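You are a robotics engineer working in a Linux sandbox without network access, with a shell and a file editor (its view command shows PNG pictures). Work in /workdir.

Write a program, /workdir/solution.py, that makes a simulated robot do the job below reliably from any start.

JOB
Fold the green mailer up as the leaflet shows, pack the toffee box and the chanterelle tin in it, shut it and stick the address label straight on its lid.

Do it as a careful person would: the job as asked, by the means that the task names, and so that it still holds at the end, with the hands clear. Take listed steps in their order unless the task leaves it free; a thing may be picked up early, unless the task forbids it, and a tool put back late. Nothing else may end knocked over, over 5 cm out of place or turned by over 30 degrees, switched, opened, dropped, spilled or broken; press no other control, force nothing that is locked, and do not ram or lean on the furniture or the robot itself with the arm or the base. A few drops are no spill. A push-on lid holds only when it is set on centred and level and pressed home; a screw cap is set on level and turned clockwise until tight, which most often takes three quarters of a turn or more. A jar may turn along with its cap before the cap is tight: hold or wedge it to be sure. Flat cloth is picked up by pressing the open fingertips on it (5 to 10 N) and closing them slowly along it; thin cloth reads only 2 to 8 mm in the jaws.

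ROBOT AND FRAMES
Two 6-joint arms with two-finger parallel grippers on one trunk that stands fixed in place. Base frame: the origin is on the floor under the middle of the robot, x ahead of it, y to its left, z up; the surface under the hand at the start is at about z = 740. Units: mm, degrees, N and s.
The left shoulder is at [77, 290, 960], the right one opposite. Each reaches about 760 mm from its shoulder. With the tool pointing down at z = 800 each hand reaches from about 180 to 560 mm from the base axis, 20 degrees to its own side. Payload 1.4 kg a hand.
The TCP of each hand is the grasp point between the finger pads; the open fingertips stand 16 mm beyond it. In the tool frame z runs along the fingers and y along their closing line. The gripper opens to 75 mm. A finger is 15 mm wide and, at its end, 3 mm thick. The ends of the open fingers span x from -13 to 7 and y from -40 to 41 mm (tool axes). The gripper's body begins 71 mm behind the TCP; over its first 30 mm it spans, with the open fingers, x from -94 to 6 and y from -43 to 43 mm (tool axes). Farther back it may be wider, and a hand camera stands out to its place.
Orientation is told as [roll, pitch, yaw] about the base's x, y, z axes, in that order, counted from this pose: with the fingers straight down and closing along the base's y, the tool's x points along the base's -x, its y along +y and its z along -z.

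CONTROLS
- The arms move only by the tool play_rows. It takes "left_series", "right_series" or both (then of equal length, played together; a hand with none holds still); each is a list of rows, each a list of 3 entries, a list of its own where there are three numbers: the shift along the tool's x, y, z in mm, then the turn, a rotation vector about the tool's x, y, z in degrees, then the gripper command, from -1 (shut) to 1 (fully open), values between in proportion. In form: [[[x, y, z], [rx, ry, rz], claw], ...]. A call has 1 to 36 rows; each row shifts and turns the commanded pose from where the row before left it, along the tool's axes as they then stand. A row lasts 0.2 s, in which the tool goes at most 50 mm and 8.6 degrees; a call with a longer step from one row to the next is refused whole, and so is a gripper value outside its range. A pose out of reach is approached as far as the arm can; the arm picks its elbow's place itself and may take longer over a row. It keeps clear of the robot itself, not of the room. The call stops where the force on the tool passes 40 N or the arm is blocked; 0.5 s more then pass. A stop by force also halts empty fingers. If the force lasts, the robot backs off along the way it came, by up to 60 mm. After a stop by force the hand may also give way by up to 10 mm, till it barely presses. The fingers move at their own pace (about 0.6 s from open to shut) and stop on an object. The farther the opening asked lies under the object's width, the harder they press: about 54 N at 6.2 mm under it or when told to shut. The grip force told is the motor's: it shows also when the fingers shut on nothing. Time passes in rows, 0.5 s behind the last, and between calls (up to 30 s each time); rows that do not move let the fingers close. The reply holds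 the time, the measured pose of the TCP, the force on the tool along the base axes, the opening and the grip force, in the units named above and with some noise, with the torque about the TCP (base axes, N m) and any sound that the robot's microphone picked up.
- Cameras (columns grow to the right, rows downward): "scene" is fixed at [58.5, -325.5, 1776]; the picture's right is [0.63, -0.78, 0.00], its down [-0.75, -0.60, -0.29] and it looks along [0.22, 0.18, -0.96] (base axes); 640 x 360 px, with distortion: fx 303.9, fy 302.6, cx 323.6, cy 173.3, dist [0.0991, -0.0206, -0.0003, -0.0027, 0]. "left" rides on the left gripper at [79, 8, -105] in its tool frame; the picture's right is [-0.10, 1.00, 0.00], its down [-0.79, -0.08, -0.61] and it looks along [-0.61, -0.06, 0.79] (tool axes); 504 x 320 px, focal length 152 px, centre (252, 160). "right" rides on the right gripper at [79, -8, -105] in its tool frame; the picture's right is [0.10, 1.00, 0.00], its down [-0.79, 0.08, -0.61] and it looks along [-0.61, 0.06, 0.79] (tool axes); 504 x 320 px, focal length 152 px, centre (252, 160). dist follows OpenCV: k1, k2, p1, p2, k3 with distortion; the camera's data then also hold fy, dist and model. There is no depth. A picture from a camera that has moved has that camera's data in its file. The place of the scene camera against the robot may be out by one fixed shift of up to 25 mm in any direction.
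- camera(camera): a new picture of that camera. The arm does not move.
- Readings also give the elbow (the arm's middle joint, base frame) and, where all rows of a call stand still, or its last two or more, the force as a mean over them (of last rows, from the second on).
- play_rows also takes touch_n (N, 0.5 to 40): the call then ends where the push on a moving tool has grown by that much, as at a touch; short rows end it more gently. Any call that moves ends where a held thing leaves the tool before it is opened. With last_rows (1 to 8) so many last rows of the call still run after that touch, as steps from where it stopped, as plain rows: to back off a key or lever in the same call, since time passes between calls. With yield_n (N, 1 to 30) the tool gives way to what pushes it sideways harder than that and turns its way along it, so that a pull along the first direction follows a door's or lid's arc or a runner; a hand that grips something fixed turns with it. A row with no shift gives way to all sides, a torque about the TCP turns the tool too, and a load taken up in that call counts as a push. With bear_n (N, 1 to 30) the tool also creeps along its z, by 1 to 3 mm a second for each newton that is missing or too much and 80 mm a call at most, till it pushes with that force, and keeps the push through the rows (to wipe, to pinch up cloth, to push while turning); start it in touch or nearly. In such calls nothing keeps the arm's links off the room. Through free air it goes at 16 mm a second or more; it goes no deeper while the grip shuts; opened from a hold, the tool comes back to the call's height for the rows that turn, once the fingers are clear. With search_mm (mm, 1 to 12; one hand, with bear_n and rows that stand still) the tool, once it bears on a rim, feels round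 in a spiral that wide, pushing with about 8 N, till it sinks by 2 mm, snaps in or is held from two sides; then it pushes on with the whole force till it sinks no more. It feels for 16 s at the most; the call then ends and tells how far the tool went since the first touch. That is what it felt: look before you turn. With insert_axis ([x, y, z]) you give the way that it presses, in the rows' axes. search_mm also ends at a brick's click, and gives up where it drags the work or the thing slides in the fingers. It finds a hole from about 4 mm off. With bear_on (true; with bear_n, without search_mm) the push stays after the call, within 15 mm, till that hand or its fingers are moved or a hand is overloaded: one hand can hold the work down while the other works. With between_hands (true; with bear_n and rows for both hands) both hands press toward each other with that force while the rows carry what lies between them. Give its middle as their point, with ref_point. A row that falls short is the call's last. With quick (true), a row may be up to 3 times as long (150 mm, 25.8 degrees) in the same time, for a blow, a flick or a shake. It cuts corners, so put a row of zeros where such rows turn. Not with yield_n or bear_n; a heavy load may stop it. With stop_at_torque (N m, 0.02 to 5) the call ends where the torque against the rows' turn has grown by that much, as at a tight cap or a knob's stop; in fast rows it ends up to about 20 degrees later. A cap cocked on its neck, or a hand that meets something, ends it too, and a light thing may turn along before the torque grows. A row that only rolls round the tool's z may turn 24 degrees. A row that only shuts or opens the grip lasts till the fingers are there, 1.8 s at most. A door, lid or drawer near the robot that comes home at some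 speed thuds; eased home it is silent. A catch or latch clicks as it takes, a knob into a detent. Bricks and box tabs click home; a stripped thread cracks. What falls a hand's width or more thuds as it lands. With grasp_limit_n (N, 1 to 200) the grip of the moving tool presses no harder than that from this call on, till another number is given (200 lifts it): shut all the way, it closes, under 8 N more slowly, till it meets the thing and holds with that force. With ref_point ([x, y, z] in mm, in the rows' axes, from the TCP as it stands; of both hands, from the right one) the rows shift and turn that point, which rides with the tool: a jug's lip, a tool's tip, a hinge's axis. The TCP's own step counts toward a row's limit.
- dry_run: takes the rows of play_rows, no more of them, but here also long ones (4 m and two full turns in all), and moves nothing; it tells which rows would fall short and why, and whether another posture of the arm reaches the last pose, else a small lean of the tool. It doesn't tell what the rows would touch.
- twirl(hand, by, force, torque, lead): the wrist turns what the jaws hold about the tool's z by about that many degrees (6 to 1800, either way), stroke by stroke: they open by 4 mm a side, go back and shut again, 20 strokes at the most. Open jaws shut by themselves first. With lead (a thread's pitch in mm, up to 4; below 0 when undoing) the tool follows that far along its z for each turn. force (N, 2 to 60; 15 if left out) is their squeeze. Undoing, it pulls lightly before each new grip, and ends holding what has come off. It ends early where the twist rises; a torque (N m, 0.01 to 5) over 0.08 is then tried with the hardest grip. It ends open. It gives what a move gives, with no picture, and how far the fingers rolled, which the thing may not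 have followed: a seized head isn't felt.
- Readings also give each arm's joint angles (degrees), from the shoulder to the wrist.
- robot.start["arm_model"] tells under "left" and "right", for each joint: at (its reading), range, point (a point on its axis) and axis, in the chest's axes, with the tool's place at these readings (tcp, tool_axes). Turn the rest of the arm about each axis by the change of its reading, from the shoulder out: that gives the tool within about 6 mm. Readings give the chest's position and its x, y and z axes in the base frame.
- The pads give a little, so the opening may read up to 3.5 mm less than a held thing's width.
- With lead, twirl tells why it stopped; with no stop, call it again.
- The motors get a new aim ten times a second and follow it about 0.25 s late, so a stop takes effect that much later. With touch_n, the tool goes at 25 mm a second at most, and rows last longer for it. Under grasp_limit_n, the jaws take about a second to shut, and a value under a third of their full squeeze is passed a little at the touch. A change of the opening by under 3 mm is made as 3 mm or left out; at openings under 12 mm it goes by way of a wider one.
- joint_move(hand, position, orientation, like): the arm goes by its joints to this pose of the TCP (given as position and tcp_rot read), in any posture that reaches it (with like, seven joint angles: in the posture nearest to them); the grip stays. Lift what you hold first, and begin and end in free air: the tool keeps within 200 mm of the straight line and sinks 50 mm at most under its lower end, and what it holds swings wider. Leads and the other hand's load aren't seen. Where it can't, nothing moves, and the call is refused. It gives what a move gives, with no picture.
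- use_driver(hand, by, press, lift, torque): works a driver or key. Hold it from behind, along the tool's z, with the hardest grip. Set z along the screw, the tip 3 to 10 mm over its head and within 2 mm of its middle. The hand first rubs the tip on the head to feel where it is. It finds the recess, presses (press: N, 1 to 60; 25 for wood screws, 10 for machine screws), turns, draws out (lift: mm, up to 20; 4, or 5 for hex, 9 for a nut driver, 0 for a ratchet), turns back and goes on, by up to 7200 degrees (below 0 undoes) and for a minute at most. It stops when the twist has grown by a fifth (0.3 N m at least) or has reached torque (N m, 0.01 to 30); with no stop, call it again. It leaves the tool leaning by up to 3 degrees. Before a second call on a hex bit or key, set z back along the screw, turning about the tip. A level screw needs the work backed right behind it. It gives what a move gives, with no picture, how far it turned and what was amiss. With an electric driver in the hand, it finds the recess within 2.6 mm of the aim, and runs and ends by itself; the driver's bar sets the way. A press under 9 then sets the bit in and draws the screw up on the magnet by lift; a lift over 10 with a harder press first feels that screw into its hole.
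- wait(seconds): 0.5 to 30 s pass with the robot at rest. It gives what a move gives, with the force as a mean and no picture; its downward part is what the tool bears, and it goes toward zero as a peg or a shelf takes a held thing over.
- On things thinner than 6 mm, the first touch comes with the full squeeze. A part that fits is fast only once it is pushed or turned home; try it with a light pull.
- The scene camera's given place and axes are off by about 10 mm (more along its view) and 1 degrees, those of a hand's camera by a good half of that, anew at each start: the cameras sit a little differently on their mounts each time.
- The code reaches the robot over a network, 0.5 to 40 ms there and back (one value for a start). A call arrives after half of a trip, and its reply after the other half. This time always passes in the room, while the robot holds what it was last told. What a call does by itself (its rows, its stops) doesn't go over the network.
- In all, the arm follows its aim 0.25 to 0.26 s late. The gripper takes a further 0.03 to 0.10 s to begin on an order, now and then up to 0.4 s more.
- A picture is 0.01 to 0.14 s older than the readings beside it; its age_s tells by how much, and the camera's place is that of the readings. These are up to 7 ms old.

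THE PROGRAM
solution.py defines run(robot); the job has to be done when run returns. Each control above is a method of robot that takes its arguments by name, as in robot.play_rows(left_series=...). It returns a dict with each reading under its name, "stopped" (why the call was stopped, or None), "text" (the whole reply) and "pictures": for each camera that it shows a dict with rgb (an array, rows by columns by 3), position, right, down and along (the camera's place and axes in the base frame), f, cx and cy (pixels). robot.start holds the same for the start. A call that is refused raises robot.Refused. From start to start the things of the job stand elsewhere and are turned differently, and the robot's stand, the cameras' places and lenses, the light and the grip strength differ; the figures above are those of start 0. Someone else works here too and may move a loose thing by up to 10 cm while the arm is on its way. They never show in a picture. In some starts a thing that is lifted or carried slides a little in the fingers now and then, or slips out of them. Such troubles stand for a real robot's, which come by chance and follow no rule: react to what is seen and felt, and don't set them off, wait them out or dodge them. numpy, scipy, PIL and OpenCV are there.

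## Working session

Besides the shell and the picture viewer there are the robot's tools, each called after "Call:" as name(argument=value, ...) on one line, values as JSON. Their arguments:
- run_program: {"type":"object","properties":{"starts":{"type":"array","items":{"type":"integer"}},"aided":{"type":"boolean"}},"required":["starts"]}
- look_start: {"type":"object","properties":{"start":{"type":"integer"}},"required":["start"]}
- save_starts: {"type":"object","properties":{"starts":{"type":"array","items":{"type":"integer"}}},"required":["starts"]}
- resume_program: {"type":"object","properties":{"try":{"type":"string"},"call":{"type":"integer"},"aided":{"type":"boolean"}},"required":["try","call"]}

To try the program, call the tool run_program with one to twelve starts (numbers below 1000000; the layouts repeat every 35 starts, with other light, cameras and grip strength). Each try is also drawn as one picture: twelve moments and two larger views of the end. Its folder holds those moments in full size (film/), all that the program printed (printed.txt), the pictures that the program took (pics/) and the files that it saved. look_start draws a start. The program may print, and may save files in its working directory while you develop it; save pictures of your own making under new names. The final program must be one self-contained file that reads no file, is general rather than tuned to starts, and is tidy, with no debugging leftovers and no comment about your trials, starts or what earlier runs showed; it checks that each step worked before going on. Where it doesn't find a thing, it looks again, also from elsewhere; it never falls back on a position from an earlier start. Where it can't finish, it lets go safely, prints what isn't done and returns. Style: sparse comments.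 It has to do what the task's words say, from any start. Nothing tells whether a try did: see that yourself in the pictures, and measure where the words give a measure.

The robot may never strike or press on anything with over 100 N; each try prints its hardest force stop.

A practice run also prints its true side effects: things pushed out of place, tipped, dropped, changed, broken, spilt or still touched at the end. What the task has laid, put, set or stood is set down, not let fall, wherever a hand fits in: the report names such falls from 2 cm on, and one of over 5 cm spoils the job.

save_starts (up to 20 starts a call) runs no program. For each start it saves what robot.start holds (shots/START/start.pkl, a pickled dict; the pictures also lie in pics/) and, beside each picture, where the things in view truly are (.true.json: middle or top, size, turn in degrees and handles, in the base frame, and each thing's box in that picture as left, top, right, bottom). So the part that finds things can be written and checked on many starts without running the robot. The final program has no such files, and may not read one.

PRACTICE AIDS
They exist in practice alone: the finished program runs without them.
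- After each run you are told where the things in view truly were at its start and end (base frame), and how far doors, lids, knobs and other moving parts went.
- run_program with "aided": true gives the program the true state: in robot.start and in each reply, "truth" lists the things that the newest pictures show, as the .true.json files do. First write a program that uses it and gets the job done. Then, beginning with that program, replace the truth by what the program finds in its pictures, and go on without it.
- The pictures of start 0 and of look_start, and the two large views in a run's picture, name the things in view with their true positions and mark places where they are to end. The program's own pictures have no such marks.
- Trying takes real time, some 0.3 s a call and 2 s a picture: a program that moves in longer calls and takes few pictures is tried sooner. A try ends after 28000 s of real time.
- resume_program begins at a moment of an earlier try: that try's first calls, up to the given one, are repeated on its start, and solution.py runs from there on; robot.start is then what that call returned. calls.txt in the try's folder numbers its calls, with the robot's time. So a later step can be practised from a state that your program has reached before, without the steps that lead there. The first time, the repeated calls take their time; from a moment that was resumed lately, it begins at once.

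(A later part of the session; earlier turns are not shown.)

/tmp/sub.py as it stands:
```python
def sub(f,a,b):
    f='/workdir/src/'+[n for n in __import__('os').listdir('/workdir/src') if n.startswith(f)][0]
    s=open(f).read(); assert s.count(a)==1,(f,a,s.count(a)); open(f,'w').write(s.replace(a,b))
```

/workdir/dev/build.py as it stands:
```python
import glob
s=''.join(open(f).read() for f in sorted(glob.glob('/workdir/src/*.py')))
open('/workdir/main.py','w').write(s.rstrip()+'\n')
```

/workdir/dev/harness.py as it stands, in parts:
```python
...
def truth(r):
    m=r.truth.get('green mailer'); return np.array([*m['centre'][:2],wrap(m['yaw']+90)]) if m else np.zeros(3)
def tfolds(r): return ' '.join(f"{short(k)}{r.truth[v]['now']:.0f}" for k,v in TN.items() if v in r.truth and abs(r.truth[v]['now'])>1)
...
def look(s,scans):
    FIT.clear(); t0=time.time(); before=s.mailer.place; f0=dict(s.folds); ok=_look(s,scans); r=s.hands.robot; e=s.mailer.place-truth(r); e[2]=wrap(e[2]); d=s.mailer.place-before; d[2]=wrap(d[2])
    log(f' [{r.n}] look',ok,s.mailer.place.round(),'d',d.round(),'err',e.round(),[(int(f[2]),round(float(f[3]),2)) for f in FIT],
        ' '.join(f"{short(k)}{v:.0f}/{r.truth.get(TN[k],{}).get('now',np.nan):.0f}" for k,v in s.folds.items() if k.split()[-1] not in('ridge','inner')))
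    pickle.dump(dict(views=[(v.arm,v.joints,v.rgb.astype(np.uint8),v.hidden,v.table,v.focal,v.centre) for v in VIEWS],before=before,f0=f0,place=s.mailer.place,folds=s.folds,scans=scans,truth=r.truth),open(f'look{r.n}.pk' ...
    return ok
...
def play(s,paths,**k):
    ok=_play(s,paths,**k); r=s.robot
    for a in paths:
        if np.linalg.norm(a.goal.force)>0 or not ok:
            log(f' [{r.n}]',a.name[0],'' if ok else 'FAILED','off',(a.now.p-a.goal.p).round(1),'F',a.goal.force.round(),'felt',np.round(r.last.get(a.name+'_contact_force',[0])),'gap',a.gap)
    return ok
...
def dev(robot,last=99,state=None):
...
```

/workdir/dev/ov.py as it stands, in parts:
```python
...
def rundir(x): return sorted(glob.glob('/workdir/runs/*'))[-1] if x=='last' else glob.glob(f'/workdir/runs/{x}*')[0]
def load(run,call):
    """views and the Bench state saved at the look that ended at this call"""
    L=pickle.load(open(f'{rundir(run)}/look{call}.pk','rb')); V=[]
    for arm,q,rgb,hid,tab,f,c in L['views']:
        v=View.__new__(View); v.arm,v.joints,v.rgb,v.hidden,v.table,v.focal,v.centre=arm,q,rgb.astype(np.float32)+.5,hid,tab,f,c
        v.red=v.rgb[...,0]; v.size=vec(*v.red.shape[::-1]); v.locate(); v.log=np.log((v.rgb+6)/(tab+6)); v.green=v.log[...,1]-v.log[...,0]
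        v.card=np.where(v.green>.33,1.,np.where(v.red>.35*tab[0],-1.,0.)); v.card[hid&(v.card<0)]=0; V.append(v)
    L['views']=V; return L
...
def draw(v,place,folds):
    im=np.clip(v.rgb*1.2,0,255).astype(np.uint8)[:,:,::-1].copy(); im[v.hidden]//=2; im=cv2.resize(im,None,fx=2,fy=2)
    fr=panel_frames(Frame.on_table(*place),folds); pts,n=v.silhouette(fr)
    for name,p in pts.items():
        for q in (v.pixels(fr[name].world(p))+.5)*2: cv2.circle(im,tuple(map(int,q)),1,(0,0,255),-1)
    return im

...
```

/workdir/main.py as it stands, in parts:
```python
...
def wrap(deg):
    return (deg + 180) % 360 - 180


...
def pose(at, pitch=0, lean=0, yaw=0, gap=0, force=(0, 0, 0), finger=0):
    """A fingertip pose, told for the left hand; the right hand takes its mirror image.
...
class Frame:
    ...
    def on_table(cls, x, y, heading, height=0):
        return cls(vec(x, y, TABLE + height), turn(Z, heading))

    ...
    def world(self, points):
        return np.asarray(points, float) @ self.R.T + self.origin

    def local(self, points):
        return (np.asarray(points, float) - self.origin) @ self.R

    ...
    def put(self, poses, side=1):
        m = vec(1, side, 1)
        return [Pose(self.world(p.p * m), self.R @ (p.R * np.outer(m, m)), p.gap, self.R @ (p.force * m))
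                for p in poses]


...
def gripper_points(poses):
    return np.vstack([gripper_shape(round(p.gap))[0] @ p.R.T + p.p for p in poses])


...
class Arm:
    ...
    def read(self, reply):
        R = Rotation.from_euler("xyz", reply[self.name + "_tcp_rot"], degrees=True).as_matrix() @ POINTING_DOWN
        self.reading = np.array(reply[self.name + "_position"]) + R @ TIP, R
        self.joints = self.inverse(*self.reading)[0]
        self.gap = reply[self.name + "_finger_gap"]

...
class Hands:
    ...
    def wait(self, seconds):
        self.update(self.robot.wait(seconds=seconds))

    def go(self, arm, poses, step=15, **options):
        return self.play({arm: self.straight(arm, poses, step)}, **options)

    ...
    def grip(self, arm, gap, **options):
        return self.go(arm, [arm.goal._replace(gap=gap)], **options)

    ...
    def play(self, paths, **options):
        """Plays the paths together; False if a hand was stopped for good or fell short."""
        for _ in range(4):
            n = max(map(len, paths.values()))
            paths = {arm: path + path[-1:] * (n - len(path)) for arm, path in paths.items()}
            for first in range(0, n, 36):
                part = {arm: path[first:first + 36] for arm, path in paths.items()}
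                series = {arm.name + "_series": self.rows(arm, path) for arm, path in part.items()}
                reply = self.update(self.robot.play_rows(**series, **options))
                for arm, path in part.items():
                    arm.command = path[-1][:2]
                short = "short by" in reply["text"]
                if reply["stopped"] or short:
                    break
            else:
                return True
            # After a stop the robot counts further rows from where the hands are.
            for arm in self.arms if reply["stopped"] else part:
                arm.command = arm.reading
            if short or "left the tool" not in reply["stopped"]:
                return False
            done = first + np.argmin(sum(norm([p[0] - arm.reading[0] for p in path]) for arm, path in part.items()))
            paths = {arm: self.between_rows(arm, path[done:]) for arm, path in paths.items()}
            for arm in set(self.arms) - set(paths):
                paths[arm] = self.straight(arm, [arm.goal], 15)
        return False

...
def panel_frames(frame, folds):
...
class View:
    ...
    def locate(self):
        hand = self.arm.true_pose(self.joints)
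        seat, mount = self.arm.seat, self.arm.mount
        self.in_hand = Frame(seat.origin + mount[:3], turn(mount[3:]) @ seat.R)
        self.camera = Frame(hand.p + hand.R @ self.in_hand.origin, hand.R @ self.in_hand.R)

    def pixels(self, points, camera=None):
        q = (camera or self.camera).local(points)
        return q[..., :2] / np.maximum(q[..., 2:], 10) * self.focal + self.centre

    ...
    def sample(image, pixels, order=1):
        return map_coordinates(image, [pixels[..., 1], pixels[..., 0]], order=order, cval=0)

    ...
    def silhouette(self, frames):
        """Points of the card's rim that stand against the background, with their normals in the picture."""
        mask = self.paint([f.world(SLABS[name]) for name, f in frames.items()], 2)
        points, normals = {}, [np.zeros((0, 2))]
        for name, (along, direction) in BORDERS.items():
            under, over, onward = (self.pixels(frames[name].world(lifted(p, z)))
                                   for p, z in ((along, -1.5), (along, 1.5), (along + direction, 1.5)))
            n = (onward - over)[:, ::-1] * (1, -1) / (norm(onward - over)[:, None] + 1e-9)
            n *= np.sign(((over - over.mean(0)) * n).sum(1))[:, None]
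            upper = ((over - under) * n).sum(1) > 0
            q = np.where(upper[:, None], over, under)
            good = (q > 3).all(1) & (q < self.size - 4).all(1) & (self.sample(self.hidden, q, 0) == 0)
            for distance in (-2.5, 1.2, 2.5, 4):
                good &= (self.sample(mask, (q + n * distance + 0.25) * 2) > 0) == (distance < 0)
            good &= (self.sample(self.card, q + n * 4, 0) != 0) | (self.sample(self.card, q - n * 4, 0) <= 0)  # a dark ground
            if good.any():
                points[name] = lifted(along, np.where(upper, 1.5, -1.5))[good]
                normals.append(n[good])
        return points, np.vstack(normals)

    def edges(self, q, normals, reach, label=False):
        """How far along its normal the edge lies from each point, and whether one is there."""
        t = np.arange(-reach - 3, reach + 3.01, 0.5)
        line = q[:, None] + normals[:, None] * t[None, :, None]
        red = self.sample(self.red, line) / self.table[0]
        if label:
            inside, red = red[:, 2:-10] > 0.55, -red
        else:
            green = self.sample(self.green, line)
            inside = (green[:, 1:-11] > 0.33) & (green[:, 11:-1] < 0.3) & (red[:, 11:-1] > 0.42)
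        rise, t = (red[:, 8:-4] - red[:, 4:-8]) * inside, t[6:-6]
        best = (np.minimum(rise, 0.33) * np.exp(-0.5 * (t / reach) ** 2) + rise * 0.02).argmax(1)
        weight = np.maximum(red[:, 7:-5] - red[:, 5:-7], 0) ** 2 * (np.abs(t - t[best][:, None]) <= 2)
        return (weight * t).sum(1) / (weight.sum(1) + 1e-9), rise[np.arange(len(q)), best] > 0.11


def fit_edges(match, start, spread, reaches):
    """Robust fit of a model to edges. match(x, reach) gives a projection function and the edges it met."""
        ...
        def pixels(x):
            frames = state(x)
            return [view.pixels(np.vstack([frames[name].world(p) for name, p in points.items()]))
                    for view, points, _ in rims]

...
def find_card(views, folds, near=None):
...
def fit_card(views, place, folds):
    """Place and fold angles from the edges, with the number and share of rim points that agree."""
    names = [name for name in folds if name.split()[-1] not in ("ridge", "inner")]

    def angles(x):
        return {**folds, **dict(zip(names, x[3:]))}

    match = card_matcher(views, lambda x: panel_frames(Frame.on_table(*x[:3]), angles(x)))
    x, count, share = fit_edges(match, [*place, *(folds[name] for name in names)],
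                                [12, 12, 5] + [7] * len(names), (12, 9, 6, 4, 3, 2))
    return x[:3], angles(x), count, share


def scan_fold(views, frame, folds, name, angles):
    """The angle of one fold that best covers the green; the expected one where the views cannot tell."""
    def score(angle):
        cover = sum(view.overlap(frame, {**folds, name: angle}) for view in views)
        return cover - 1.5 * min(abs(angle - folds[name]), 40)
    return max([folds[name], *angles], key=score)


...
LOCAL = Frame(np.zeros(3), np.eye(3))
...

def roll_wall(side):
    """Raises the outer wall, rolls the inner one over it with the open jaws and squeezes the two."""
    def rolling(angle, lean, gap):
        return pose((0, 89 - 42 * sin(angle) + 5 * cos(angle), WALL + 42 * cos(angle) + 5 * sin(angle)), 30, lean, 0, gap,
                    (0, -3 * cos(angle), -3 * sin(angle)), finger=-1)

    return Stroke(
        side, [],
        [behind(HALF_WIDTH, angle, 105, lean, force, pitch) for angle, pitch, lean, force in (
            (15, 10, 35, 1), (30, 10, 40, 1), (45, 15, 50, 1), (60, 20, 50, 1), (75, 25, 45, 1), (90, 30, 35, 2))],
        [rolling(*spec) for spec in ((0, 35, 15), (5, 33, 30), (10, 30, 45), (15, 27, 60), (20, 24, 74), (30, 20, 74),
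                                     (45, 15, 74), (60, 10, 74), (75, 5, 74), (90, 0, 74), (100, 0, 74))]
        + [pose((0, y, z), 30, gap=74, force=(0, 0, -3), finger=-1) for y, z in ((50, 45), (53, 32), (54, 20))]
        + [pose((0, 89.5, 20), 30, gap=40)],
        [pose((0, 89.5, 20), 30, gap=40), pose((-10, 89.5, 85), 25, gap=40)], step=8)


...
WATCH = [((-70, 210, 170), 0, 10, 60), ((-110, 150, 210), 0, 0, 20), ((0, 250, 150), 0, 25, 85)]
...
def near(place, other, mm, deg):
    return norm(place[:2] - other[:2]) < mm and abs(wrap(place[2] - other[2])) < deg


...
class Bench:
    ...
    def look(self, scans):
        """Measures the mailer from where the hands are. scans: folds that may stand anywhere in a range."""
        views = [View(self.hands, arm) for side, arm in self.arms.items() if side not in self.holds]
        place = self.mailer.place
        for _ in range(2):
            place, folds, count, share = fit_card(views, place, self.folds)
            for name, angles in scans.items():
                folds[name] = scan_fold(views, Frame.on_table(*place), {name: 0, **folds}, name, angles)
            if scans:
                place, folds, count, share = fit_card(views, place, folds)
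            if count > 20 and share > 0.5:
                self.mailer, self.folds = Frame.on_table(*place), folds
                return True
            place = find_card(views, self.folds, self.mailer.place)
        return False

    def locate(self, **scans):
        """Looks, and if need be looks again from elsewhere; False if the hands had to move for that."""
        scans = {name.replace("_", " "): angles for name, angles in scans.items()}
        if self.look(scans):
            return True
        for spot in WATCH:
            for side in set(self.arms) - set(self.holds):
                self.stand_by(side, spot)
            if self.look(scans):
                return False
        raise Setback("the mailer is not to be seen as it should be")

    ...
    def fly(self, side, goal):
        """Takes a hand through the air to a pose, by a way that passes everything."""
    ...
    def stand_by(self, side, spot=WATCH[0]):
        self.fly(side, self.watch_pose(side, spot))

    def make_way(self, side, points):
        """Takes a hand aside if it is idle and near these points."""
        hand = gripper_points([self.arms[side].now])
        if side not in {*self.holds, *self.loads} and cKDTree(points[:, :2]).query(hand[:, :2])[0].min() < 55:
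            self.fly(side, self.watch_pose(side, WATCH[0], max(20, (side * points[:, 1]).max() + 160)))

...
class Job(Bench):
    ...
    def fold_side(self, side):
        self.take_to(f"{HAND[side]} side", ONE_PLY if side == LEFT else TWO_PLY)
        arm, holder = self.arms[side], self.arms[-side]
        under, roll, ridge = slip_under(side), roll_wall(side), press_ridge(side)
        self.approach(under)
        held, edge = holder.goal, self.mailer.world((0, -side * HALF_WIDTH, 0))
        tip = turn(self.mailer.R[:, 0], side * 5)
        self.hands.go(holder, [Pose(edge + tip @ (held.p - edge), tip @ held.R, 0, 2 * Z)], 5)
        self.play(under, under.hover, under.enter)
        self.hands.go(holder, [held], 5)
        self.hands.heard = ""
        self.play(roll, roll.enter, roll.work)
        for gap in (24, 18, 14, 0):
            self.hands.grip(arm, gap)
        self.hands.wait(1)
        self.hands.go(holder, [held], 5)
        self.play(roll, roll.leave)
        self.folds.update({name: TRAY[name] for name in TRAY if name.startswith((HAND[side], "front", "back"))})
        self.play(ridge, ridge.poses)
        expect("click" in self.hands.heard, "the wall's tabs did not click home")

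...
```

View /tmp/a.png

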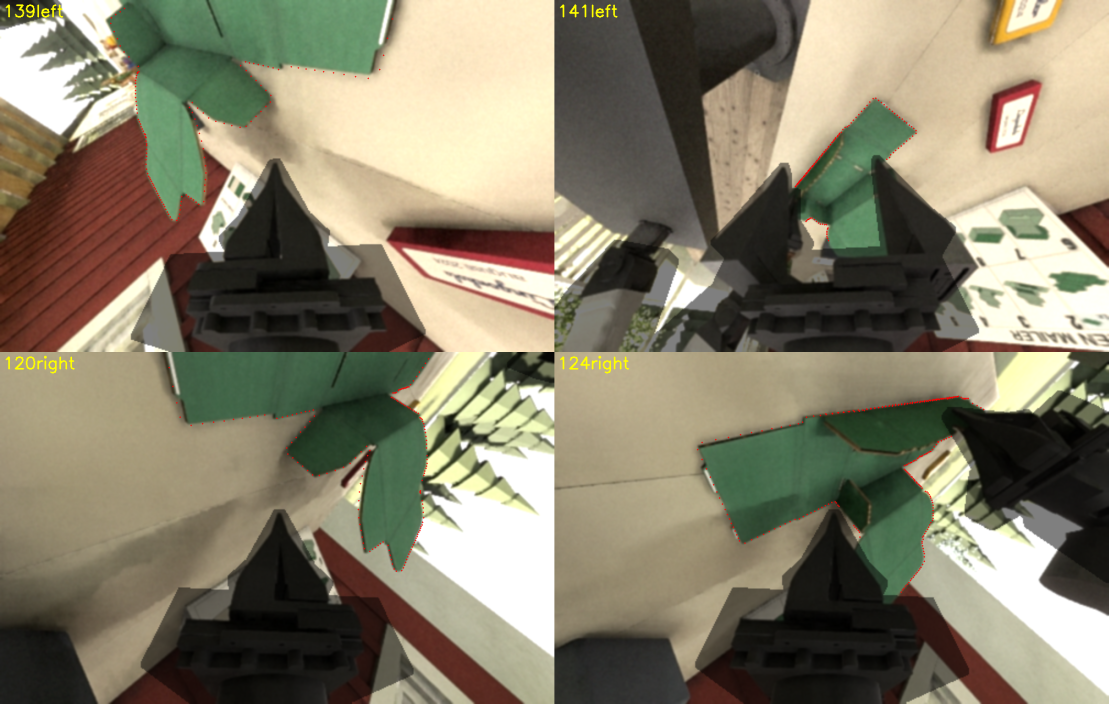

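```bash
cd /workdir && cat > /tmp/f1.py <<'E'
import sys; sys.argv=['x']; exec(open('/workdir/dev/ov.py').read())
L=load('071',139); v=L['views'][0]
pl,fo,c,s=main.fit_card([v],L['before'],L['f0']); print(pl,{k:round(a) for k,a in fo.items()},c,s)
im=draw(v,pl,fo); im[:]=cv2.resize(np.clip(v.rgb*1.2,0,255).astype(np.uint8)[:,:,::-1],None,fx=2,fy=2)
fr=panel_frames(Frame.on_table(*pl),fo); pts,n=v.silhouette(fr); q=v.pixels(np.vstack([fr[k].world(p) for k,p in pts.items()])); d,f=v.edges(q,n,2)
for qq,dd,ff in zip(q,d,f): cv2.circle(im,tuple(map(int,(qq+.5)*2)),2,(0,255,0) if ff and abs(dd)<1.5 else (255,0,0) if ff else (0,0,255),-1)
cv2.imwrite('/tmp/a.png',im[:440,150:760]); print(v.table,v.rgb[150,80],v.rgb[100,200])
E
python3 /tmp/f1.py
```

```text
[395.1 -82.3 -10.5] {'front': 90, 'back': 79, 'lid': -41, 'tuck': 6, 'left front ear': 0, 'right front ear': 85, 'left back ear': -39, 'right back ear': 89} 52 0.39097744360902253
[224.5 205.3 171.3] [89.5 47.5 38.5] [64.5 97.5 66.5]
```

View /tmp/a.png

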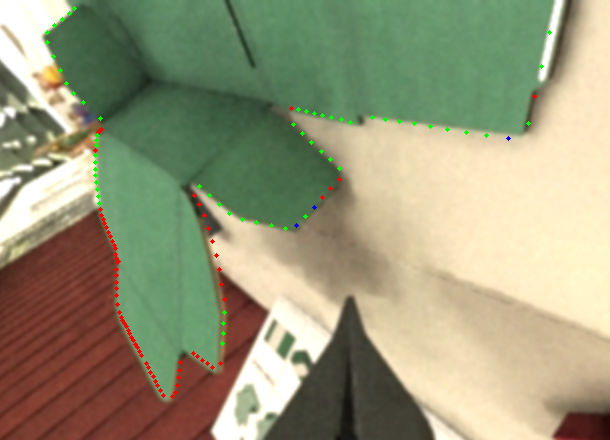

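```bash
cd /workdir && python3 - <<'E'
exec(open('/tmp/sub.py').read())
sub('b',"""            good &= (self.sample(self.card, q + n * 4, 0) != 0) | (self.sample(self.card, q - n * 4, 0) <= 0)  # a dark ground
""","")
sub('b',"""    def edges(self, q, normals, reach, label=False):""","""    def agrees(self, frames):
        \"\"\"For each point of the card's rim, whether there is green inside it and none outside.\"\"\"
        points, normals = self.silhouette(frames)
        q = self.pixels(np.vstack([np.zeros((0, 3))] + [frames[name].world(p) for name, p in points.items()]))
        return (self.sample(self.green, q - 3 * normals) > 0.33) & (self.sample(self.green, q + 3 * normals) < 0.33)

    def edges(self, q, normals, reach, label=False):""")
sub('b',"""    x, count, share = fit_edges(match, [*place, *(folds[name] for name in names)],
                                [12, 12, 5] + [7] * len(names), (12, 9, 6, 4, 3, 2))
    return x[:3], angles(x), count, share
""","""    x, count, _ = fit_edges(match, [*place, *(folds[name] for name in names)],
                            [12, 12, 5] + [7] * len(names), (12, 9, 6, 4, 3, 2))
    agree = np.concatenate([view.agrees(panel_frames(Frame.on_table(*x[:3]), angles(x))) for view in views])
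    return x[:3], angles(x), count, agree.sum() / max(len(agree), 1)
""")
E
python3 dev/build.py; cat > /tmp/f2.py <<'E'
import sys; sys.argv=['x']; exec(open('/workdir/dev/ov.py').read())
rng=np.random.default_rng(0)
for run in ('068','070','071'):
  for f in sorted(glob.glob(rundir(run)+'/look*.pk'),key=lambda f:int(f.split('look')[1][:-3]))[:14]:
    c=f.split('look')[1][:-3]; L=load(run,c); V=L['views']; m=L['truth']['green mailer']; t=np.array([*m['centre'][:2],m['yaw']+90])
    o=[]
    for k in range(3):
        p0=L['place']+(k>0)*rng.normal(0,1,3)*(30,30,12)
        pl,fo,cn,s=main.fit_card(V,p0,L['folds']); e=pl-t; e[2]=wrap(e[2]); o.append(f"{np.hypot(*(e[:2]-(-6,-4))):3.0f} {e[2]:3.0f} n{cn:3d} s{s:.2f}")
    print(run,c,' | '.join(o),flush=True)
E
python3 /tmp/f2.py
```

```text
068 32   2  -1 n183 s0.92 |   2  -1 n183 s0.92 |   2  -1 n181 s0.91
068 38   1  -0 n212 s0.84 |  66 -18 n 26 s0.17 |   1  -0 n212 s0.84
068 42   1  -1 n211 s0.72 |   4   2 n128 s0.54 |   1  -1 n210 s0.72
068 48   0  -1 n232 s0.91 |   0  -1 n232 s0.91 |   0  -1 n233 s0.91
068 52   4  -1 n148 s0.85 |  53  14 n 24 s0.15 |   5   1 n109 s0.49
068 58   2  -1 n137 s0.87 |  59   7 n 11 s0.05 |   2  -1 n136 s0.86
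068 62   2  -0 n143 s0.87 |  11  -6 n 58 s0.27 |  54  26 n 39 s0.14
068 68   4  -0 n187 s0.86 |  74  15 n 27 s0.15 |  56  -0 n 52 s0.28
068 72   2  -1 n157 s0.93 |   2  -1 n158 s0.92 |  62   3 n 15 s0.10
068 75   2  -1 n 36 s0.92 |  39   1 n 19 s0.47 |  34  14 n 15 s0.14
068 80   6  -1 n 73 s0.86 |  25  13 n 20 s0.30 |   6  -2 n 73 s0.90
068 87   3  -0 n314 s0.92 |   2  -0 n312 s0.92 |   3  -0 n309 s0.92
068 91   2  -1 n131 s0.83 |   2  -1 n131 s0.82 |   2  -1 n134 s0.81
068 94   2  -1 n 88 s0.79 |   2  -1 n 83 s0.80 |   2  -1 n 84 s0.80
070 91   3  -1 n157 s0.84 |   3  -1 n157 s0.85 |   3  -1 n157 s0.85
070 94   1  -1 n 82 s0.75 |  87   5 n 10 s0.13 |   1  -1 n 85 s0.77
070 101   5  -1 n145 s0.76 |   5  -1 n147 s0.80 |   6  -1 n137 s0.74
070 104   4  -1 n 95 s0.80 |   4  -1 n 93 s0.80 |  60 -14 n 26 s0.26
070 112   3  -1 n209 s0.81 |   3  -1 n221 s0.81 |  42  -1 n111 s0.54
070 116   2  -1 n198 s0.82 |   2  -1 n198 s0.81 |   2  -1 n183 s0.79
071 116   1  -1 n196 s0.79 |   1  -1 n197 s0.79 |   1  -1 n194 s0.81
071 120   3  -0 n149 s0.90 |   2  -0 n137 s0.82 |  65  -8 n  0 s0.02
071 124   1  -0 n247 s0.92 |   1  -0 n247 s0.92 |   1  -0 n247 s0.92
071 126   2  -1 n188 s0.91 |  19  -1 n164 s0.79 |   2  -0 n188 s0.91
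071 130   1  -0 n221 s0.93 |  80 -25 n 27 s0.12 |   1  -0 n220 s0.93
071 135   1  -1 n278 s0.77 |   1  -1 n276 s0.77 |   1  -0 n277 s0.77
071 139   3  -2 n 54 s0.87 |  95 -14 n  0 s0.02 |   5  -0 n 46 s0.65
071 141   2  -1 n126 s0.93 |  71  -1 n 82 s0.30 |   2  -1 n127 s0.93
071 143   3  -2 n 57 s0.89 |   3  -1 n 56 s0.94 |  75  -9 n  0 s0.01
071 145   1  -1 n130 s0.96 |   1  -1 n131 s0.96 |  42  -1 n 72 s0.65
071 147   2  -2 n 49 s0.80 |  45   2 n 10 s0.20 |  24  -5 n 31 s0.35
071 149   1  -1 n129 s0.94 |  18 -34 n 12 s0.13 |   1  -1 n128 s0.94
071 151   3  -2 n 50 s0.82 |  61   9 n 26 s0.38 |  32  -1 n 12 s0.24
071 153   2  -1 n132 s0.96 |   1  -1 n132 s0.95 | 120   4 n  0 s0.06
```

```bash
cd /workdir && python3 - <<'E'
exec(open('/tmp/sub.py').read())
sub('e',"""        place = self.mailer.place
        for _ in range(2):
            place, folds, count, share = fit_card(views, place, self.folds)
            for name, angles in scans.items():
                folds[name] = scan_fold(views, Frame.on_table(*place), {name: 0, **folds}, name, angles)
            if scans:
                place, folds, count, share = fit_card(views, place, folds)
            if count > 20 and share > 0.5:
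                self.mailer, self.folds = Frame.on_table(*place), folds
                return True
            place = find_card(views, self.folds, self.mailer.place)
        return False
""","""
        def fit(place):
            place, folds, count, share = fit_card(views, place, self.folds)
            for name, angles in scans.items():
                folds[name] = scan_fold(views, Frame.on_table(*place), {name: 0, **folds}, name, angles)
            if scans:
                place, folds, count, share = fit_card(views, place, folds)
            return share * (count > 20), Frame.on_table(*place), folds

        best = fit(self.mailer.place)
        if best[0] < 0.8:
            other = fit(find_card(views, self.folds, self.mailer.place))
            best = other if other[0] > best[0] + 0.03 else best
        if best[0] > 0.6:
            self.mailer, self.folds = best[1:]
        return best[0] > 0.6
""")
sub('e',"""        for _ in range(4):
            expected = self.mailer.place
            self.make_way(-stroke.side, gripper_points(self.mailer.put(stroke.poses)))
            self.fly(stroke.side, self.mailer.put(stroke.hover)[0])
            if self.locate() and near(self.mailer.place, expected, 20, 8):
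                return
""","""        poor_view = False
        for _ in range(4):
            expected = self.mailer.place
            self.make_way(-stroke.side, gripper_points(self.mailer.put(stroke.poses)))
            self.fly(stroke.side, self.mailer.put(stroke.hover)[0])
            if not self.look({}) and not poor_view:
                self.look_around({})
                poor_view = near(self.mailer.place, expected, 20, 8)
            elif near(self.mailer.place, expected, 20, 8):
                return
""")
sub('e',"""        if self.look(scans):
            return True
        for spot in WATCH:
            for side in set(self.arms) - set(self.holds):
                self.stand_by(side, spot)
            if self.look(scans):
                return False
        raise Setback""","""        return self.look(scans) or self.look_around(scans)

    def look_around(self, scans):
        for spot in WATCH:
            for side in set(self.arms) - set(self.holds):
                self.stand_by(side, spot)
            if self.look(scans):
                return False
        raise Setback""")
E
python3 dev/build.py; cat > solution.py <<'E'
exec(open('/workdir/dev/harness.py').read())
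main.ATTEMPTS=1
def run(robot): dev(robot,last=11,state=(71,4))
E
```

```text
(no output)
```

Call:
resume_program(try="071_start10", call=130, aided=true)

```text
start 10: the program ran to its end; ended at 361 s after 34 calls; force stops 0; side effects: parcel front is still touched; picture: runs/072_start10/film.png
truly, at the start (base frame, mm): green mailer middle [448.0, 16.0, 741.0], turned -179.0 degrees; toffee box middle [595.0, 214.0, 749.0], turned -37.0 degrees; green mailer inside top [448.0, 12.0, 743.0], turned -179.0 degrees; chanterelle tin middle [458.0, 313.0, 749.0], turned -46.0 degrees; address label middle [569.0, -438.0, 815.0], turned -77.0 degrees; green mailer right back ear middle [334.0, -70.0, 741.0], turned to 0.0 degrees (shut 90.0, open 0.0); green mailer right lid wing middle [345.0, -158.0, 741.0], turned to 0.0 degrees (shut 90.0, open 0.0); green mailer right outer wall middle [324.0, 15.0, 741.0], turned to -0.0 degrees (shut 90.0, open 0.0); green mailer right wall top middle [290.0, 15.0, 741.0], turned to -0.0 degrees (shut 90.0, open 0.0); green mailer right inner wall middle [256.0, 14.0, 741.0], turned to -0.0 degrees (shut 90.0, open 0.0); green mailer back wall middle [448.0, -71.0, 741.0], turned to -0.0 degrees (shut 90.0, open 0.0); green mailer lid middle [449.0, -156.0, 741.0], turned to -0.0 degrees (shut 90.0, open 0.0); green mailer right front ear middle [332.0, 101.0, 741.0], turned to -0.0 degrees (shut 90.0, open 0.0); green mailer tuck flap middle [450.0, -238.0, 741.0], turned to -0.0 degrees (shut 90.0, open 0.0); green mailer front wall middle [447.0, 103.0, 741.0], turned to 0.0 degrees (shut 90.0, open 0.0); green mailer left lid wing middle [554.0, -156.0, 741.0], turned to 0.0 degrees (shut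 90.0, open 0.0)
truly, at the end (base frame, mm): green mailer middle [403.0, -81.0, 741.0], turned -100.0 degrees; toffee box middle [595.0, 214.0, 749.0], turned -37.0 degrees; chanterelle tin middle [458.0, 313.0, 749.0], turned -46.0 degrees; address label middle [569.0, -438.0, 815.0], turned -77.0 degrees; green mailer right front ear middle [355.0, -169.0, 771.0], turned to 79.2 degrees (shut 90.0, open 0.0); green mailer left inner wall middle [422.0, 28.0, 808.0], turned to 62.9 degrees (shut 90.0, open 0.0); green mailer front wall middle [347.0, -71.0, 772.0], turned to 89.7 degrees (shut 90.0, open 0.0); green mailer left wall top middle [427.0, 53.0, 789.0], turned to 40.2 degrees (shut 90.0, open 0.0); green mailer left front ear middle [388.0, 15.0, 771.0], turned to 85.9 degrees (shut 90.0, open 0.0); green mailer left outer wall middle [423.0, 32.0, 764.0], turned to 45.8 degrees (shut 90.0, open 0.0); green mailer left back ear middle [455.0, 6.0, 773.0], turned to 79.6 degrees (shut 90.0, open 0.0); green mailer right outer wall middle [382.0, -203.0, 742.0], turned to 0.7 degrees (shut 90.0, open 0.0); green mailer right back ear middle [422.0, -179.0, 773.0], turned to 82.9 degrees (shut 90.0, open 0.0); green mailer back wall middle [463.0, -91.0, 772.0], turned to 83.1 degrees (shut 90.0, open 0.0); green mailer left lid wing middle [525.0, 4.0, 839.0], turned to 0.2 degrees (shut 90.0, open 0.0); green mailer right inner wall middle [370.0, -269.0, 743.0], turned to 0.1 degrees (shut 90.0, open 0.0)
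truly, parts that move: green mailer right back ear turns from 90 (shut) to 0 (open) degrees: 0 at the start, -39.6 to 141.9 on the way, 82.9 at the end; green mailer right lid wing turns from 90 (shut) to 0 (open) degrees: 0 at the start, 0 to 0.1 on the way, 0.1 at the end; green mailer right outer wall turns from 90 (shut) to 0 (open) degrees: -0 at the start, -0 to 5 on the way, 0.7 at the end; green mailer right wall top turns from 90 (shut) to 0 (open) degrees: -0 at the start, -0 to 0.1 on the way, 0.1 at the end; green mailer right inner wall turns from 90 (shut) to 0 (open) degrees: -0 at the start, -0 to 0.1 on the way, 0.1 at the end; green mailer back wall turns from 90 (shut) to 0 (open) degrees: -0 at the start, -0 to 88.6 on the way, 83.1 at the end; green mailer lid turns from 90 (shut) to 0 (open) degrees: -0 at the start, -42 to -0 on the way, -41.9 at the end; green mailer right front ear turns from 90 (shut) to 0 (open) degrees: -0 at the start, -0.7 to 136.5 on the way, 79.2 at the end
5 ok @149 106s fr91 ba80 li-42 tu8 lfe78 lbe81 rfe79 rbe83
Setback: the wall's tabs did not click home.
6 FAIL @164 78s fr90 ba83 li-42 tu8 lfe86 lbe80 lo46 lr40 li63 rfe79 rbe83
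```

```bash
cd /workdir && cat runs/072*/log.txt | cut -c1-200 | tail -22; cat > /tmp/tr.py <<'E'
# trace: python3 /tmp/tr.py run from to  -> truth folds + hand tips per call
import sys; A=sys.argv[1:]; sys.argv=['x']; exec(open('/workdir/dev/ov.py').read())
d=rundir(A[0]); st,lg=pickle.load(open(d+'/rec.pk','rb')); n0=len(open(d+'/calls.txt').read().strip().split('\n'))-len(lg)
class R: truth={}
r=R(); r.truth={}
for t in st.get('truth',[]): r.truth[t['name'].replace('green mailer ','')]=t
for i,(n,k,rep) in enumerate(lg,n0+1):
    for t in rep.get('truth',[]): r.truth[t['name'].replace('green mailer ','')]=t
    if int(A[1])<=i<=int(A[2]) and n!='camera':
        M=Frame.on_table(*truth(r)); o=''
        for h in('left','right'):
            if n!='play_rows' or h+'_series' in k:
                Rm=Rotation.from_euler('xyz',rep[h+'_tcp_rot'],degrees=True).as_matrix()@POINTING_DOWN
                o+=f" {h[0]}{M.local(np.array(rep[h+'_position'])+Rm@TIP).round()} F{(np.array(rep[h+'_contact_force'])@M.R).round()} g{rep[h+'_finger_gap']}"
        print(i,n[:4],o,truth(r),tfolds(r),rep['stopped'] or '')
E
python3 /tmp/tr.py 072 150 164; head -3 runs/072*/calls.txt | cut -c1-200; ls runs/072*/film | head -20
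```

```text
== 5 fold the left ears in
 [135] look True [394. -69.  10.] d [ 0.  0. -0.] err [-6. -4. -1.] [(273, 0.8)] fr85/83 ba82/81 li-43/-42 tu5/8 lfe-0/-1 rfe85/79 lbe-38/-39 rbe89/83
 [136] r  off [-1.7 -2.4 -1. ] F [ 0.  0. -8.] felt [-3. -1.  8.] gap 2.1
 [137] r  off [-5.  -1.  -0.9] F [ 0.  0. -8.] felt [ 1. -2.  1.] gap 2.1
 [139] look True [393. -81. -10.] d [-5. -1. -0.] err [-6. -6. -1.] [(50, 0.81)] fr90/91 ba79/81 li-39/-42 tu7/8 lfe-0/-1 rfe85/79 lbe-40/-36 rbe89/83
 [140] l  off [ 3.  -0.1  0.8] F [ 1. -1.  0.] felt [-2.  2.  1.] gap 0.0
 [143] look True [394. -80. -10.] d [1. 0. 1.] err [-5. -4. -1.] [(170, 0.91), (172, 0.91)] fr91/91 ba80/80 li-41/-42 tu7/8 lfe-1/-1 rfe86/79 lbe85/81 rbe84/83
 [145] look True [392. -80. -10.] d [-2. -0.  0.] err [-7. -4. -1.] [(128, 0.8), (76, 0.37)] fr91/91 ba79/80 li-41/-42 tu7/8 lfe-1/-1 rfe86/79 lbe85/81 rbe83/83
 [146] l  off [ 1.3  3.6 -3.9] F [-2. -1.  0.] felt [ 7.  5. -1.] gap 0.0
 [149] look True [393. -81. -10.] d [ 1. -1. -0.] err [-6. -4. -1.] [(158, 0.9), (158, 0.9)] fr91/91 ba80/80 li-40/-42 tu7/8 lfe85/78 rfe86/79 lbe86/81 rbe80/83
== 6 fold the left side wall
 [151] look True [393. -82. -10.] d [-1. -0. -0.] err [-6. -5. -1.] [(192, 0.94)] fr91/91 ba79/80 li-39/-42 tu7/8 lfe85/78 rfe86/79 lbe86/81 rbe79/83
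 [152] r  off [2.9 0.4 2.6] F [0. 0. 2.] felt [-1. -1. -1.] gap 2.1
 [154] r  off [-3.6 -6.3 -1.3] F [ 0.  0. -8.] felt [-5. -6. 10.] gap 2.1
 [162] r  off [-2.3 -5.2 -0.9] F [ 0.  0. -8.] felt [-1. -1.  5.] gap 2.1
150 play  l[  0. 245.  44.] F[-5. -1.  1.] g0.0 [399. -77.  -9.] fr91 ba80 li-42 lfe78 lbe81 rfe79 rbe83 
152 play  r[-57. -47.  39.] F[-1. -1. -1.] g2.1 [407. -76. -10.] fr89 ba80 li-42 lfe78 lbe81 rfe79 rbe83 ro5 
153 play  l[-12. 210.   2.] F[ 1.  3. -0.] g0.0 [408. -78. -10.] fr89 ba80 li-42 lfe78 lbe81 rfe79 rbe83 ro5 
154 play  r[-60. -44.  30.] F[-4. -7. 10.] g2.1 [403. -83. -10.] fr90 ba80 li-42 lfe78 lbe81 lo4 lr2 li2 rfe79 rbe83 
155 play  l[-7. 88. 68.] F[ 1. -0.  2.] g74.0 [403. -82. -10.] fr90 ba80 li-42 lfe90 lbe91 lo90 lr54 li34 rfe79 rbe83 
156 play  l[-7. 89. 20.] F[-3.  1.  2.] g40.1 [403. -82. -10.] fr90 ba82 li-42 lfe89 lbe89 lo89 lr76 li81 rfe79 rbe83 
157 play  l[-7. 87. 20.] F[-3. -1.  2.] g24.2 [403. -81. -10.] fr90 ba82 li-42 lfe89 lbe89 lo89 lr76 li88 rfe79 rbe83 
158 play  l[-7. 90. 20.] F[-2.  0.  1.] g17.7 [403. -81. -10.] fr90 ba82 li-42 lfe90 lbe89 lo90 lr67 li106 rfe79 rbe83 
159 play  l[-6. 90. 19.] F[-5.  2.  1.] g13.8 [403. -81. -10.] fr90 ba82 li-42 lfe90 lbe90 lo90 lr68 li106 rfe79 rbe83 
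160 play  l[-6. 92. 19.] F[-2.  1.  1.] g8.6 [403. -81. -10.] fr90 ba82 li-42 lfe90 lbe90 lo90 lr69 li111 rfe79 rbe83 
161 wait  l[-6. 92. 19.] F[-2.  1.  1.] g8.6 r[-58. -45.  31.] F[-1. -1.  5.] g2.1 [403. -81. -10.] fr90 ba82 li-42 lfe90 lbe90 lo90 lr69 li111 rfe79 rbe83 
162 play  r[-58. -45.  31.] F[-1. -1.  5.] g2.1 [403. -81. -10.] fr90 ba82 li-42 lfe90 lbe90 lo90 lr69 li111 rfe79 rbe83 
163 play  l[-18.  95.  83.] F[-1.  1. -1.] g39.6 [403. -81. -10.] fr90 ba82 li-42 lfe87 lbe81 lo53 lr41 li65 rfe79 rbe83 
164 play  l[-18.  95.  92.] F[ 1. -1. -1.] g0.0 [403. -81. -10.] fr90 ba83 li-42 lfe86 lbe80 lo46 lr40 li63 rfe79 rbe83 
1 1.4 s play_rows
2 1.4 s camera
3 1.4 s camera
00_237s.png
01_250s.png
02_250s.png
03_265s.png
04_281s.png
05_281s.png
06_299s.png
07_299s.png
08_319s.png
09_344s.png
10_344s.png
11_361s.png
```

```bash
cd /workdir && python3 - <<'E'
exec(open('/tmp/sub.py').read())
sub('f',"""        for gap in (24, 18, 14, 0):
            self.hands.grip(arm, gap)
        self.hands.wait(1)
        self.hands.go(holder, [held], 5)
""","""        for gap in (24, 18):
            self.hands.grip(arm, gap)
        for squeeze in (10, 15, 20):
            self.play(roll, LOCAL.put([astride(36, 18)], side))
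            self.hands.grip(arm, 0, grasp_limit_n=squeeze)
            self.hands.wait(1)
            self.hands.go(arm, self.mailer.put([astride(16, 0, 5)], side), 3)
            self.hands.grip(arm, 18, grasp_limit_n=200)
            if "click" in self.hands.heard:
                break
        self.hands.go(holder, [held], 5)
""")
sub('c',"""def roll_wall(side):""","""def astride(z, gap, down=0):
    return pose((0, 89.5, z), 30, gap=gap, force=(0, 0, -down))


def roll_wall(side):""")
E
python3 dev/build.py; cat > solution.py <<'E'
exec(open('/workdir/dev/harness.py').read())
main.ATTEMPTS=1
def run(robot): dev(robot,last=11,state=(72,5))
E
```

```text
(no output)
```

Call:
resume_program(try="072_start10", call=149, aided=true)

```text
start 10: the program ran to its end; ended at 380 s after 27 calls; force stops 0; side effects: parcel front is still touched; picture: runs/073_start10/film.png
truly, at the start (base frame, mm): green mailer middle [448.0, 16.0, 741.0], turned -179.0 degrees; toffee box middle [595.0, 214.0, 749.0], turned -37.0 degrees; green mailer inside top [448.0, 12.0, 743.0], turned -179.0 degrees; chanterelle tin middle [458.0, 313.0, 749.0], turned -46.0 degrees; address label middle [569.0, -438.0, 815.0], turned -77.0 degrees; green mailer right back ear middle [334.0, -70.0, 741.0], turned to 0.0 degrees (shut 90.0, open 0.0); green mailer right lid wing middle [345.0, -158.0, 741.0], turned to 0.0 degrees (shut 90.0, open 0.0); green mailer right outer wall middle [324.0, 15.0, 741.0], turned to -0.0 degrees (shut 90.0, open 0.0); green mailer right wall top middle [290.0, 15.0, 741.0], turned to -0.0 degrees (shut 90.0, open 0.0); green mailer right inner wall middle [256.0, 14.0, 741.0], turned to -0.0 degrees (shut 90.0, open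 0.0); green mailer back wall middle [448.0, -71.0, 741.0], turned to -0.0 degrees (shut 90.0, open 0.0); green mailer lid middle [449.0, -156.0, 741.0], turned to -0.0 degrees (shut 90.0, open 0.0); green mailer right front ear middle [332.0, 101.0, 741.0], turned to -0.0 degrees (shut 90.0, open 0.0); green mailer tuck flap middle [450.0, -238.0, 741.0], turned to -0.0 degrees (shut 90.0, open 0.0); green mailer front wall middle [447.0, 103.0, 741.0], turned to 0.0 degrees (shut 90.0, open 0.0); green mailer left lid wing middle [554.0, -156.0, 741.0], turned to 0.0 degrees (shut 90.0, open 0.0)
truly, at the end (base frame, mm): green mailer middle [402.0, -79.0, 741.0], turned -100.0 degrees; toffee box middle [595.0, 214.0, 749.0], turned -37.0 degrees; chanterelle tin middle [458.0, 313.0, 749.0], turned -46.0 degrees; address label middle [569.0, -438.0, 815.0], turned -77.0 degrees; green mailer right front ear middle [355.0, -167.0, 771.0], turned to 79.2 degrees (shut 90.0, open 0.0); green mailer left inner wall middle [420.0, 24.0, 806.0], turned to 67.0 degrees (shut 90.0, open 0.0); green mailer front wall middle [346.0, -69.0, 772.0], turned to 89.9 degrees (shut 90.0, open 0.0); green mailer left wall top middle [425.0, 52.0, 792.0], turned to 41.3 degrees (shut 90.0, open 0.0); green mailer left front ear middle [387.0, 17.0, 771.0], turned to 86.4 degrees (shut 90.0, open 0.0); green mailer left outer wall middle [422.0, 33.0, 765.0], turned to 49.7 degrees (shut 90.0, open 0.0); green mailer left back ear middle [453.0, 7.0, 773.0], turned to 81.0 degrees (shut 90.0, open 0.0); green mailer right outer wall middle [381.0, -201.0, 742.0], turned to 0.7 degrees (shut 90.0, open 0.0); green mailer right back ear middle [421.0, -177.0, 773.0], turned to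 82.9 degrees (shut 90.0, open 0.0); green mailer left lid wing middle [524.0, 6.0, 839.0], turned to 0.2 degrees (shut 90.0, open 0.0); green mailer back wall middle [461.0, -89.0, 772.0], turned to 83.3 degrees (shut 90.0, open 0.0); green mailer right inner wall middle [370.0, -267.0, 743.0], turned to 0.2 degrees (shut 90.0, open 0.0)
truly, parts that move: green mailer right back ear turns from 90 (shut) to 0 (open) degrees: 0 at the start, 0 to 83 on the way, 82.9 at the end; green mailer right lid wing turns from 90 (shut) to 0 (open) degrees: 0 at the start, 0 to 0.1 on the way, 0.1 at the end; green mailer right outer wall turns from 90 (shut) to 0 (open) degrees: -0 at the start, -0 to 4.8 on the way, 0.7 at the end; green mailer right wall top turns from 90 (shut) to 0 (open) degrees: -0 at the start, -0 to 0.4 on the way, 0.3 at the end; green mailer right inner wall turns from 90 (shut) to 0 (open) degrees: -0 at the start, -0 to 0.2 on the way, 0.2 at the end; green mailer back wall turns from 90 (shut) to 0 (open) degrees: -0 at the start, -0 to 83.3 on the way, 83.3 at the end; green mailer lid turns from 90 (shut) to 0 (open) degrees: -0 at the start, -41.9 to -0 on the way, -41.9 at the end; green mailer right front ear turns from 90 (shut) to 0 (open) degrees: -0 at the start, -0 to 79.4 on the way, 79.2 at the end
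Setback: the wall's tabs did not click home.
6 FAIL @176 139s fr90 ba83 li-42 tu8 lfe86 lbe81 lo50 lr41 li67 rfe79 rbe83
```

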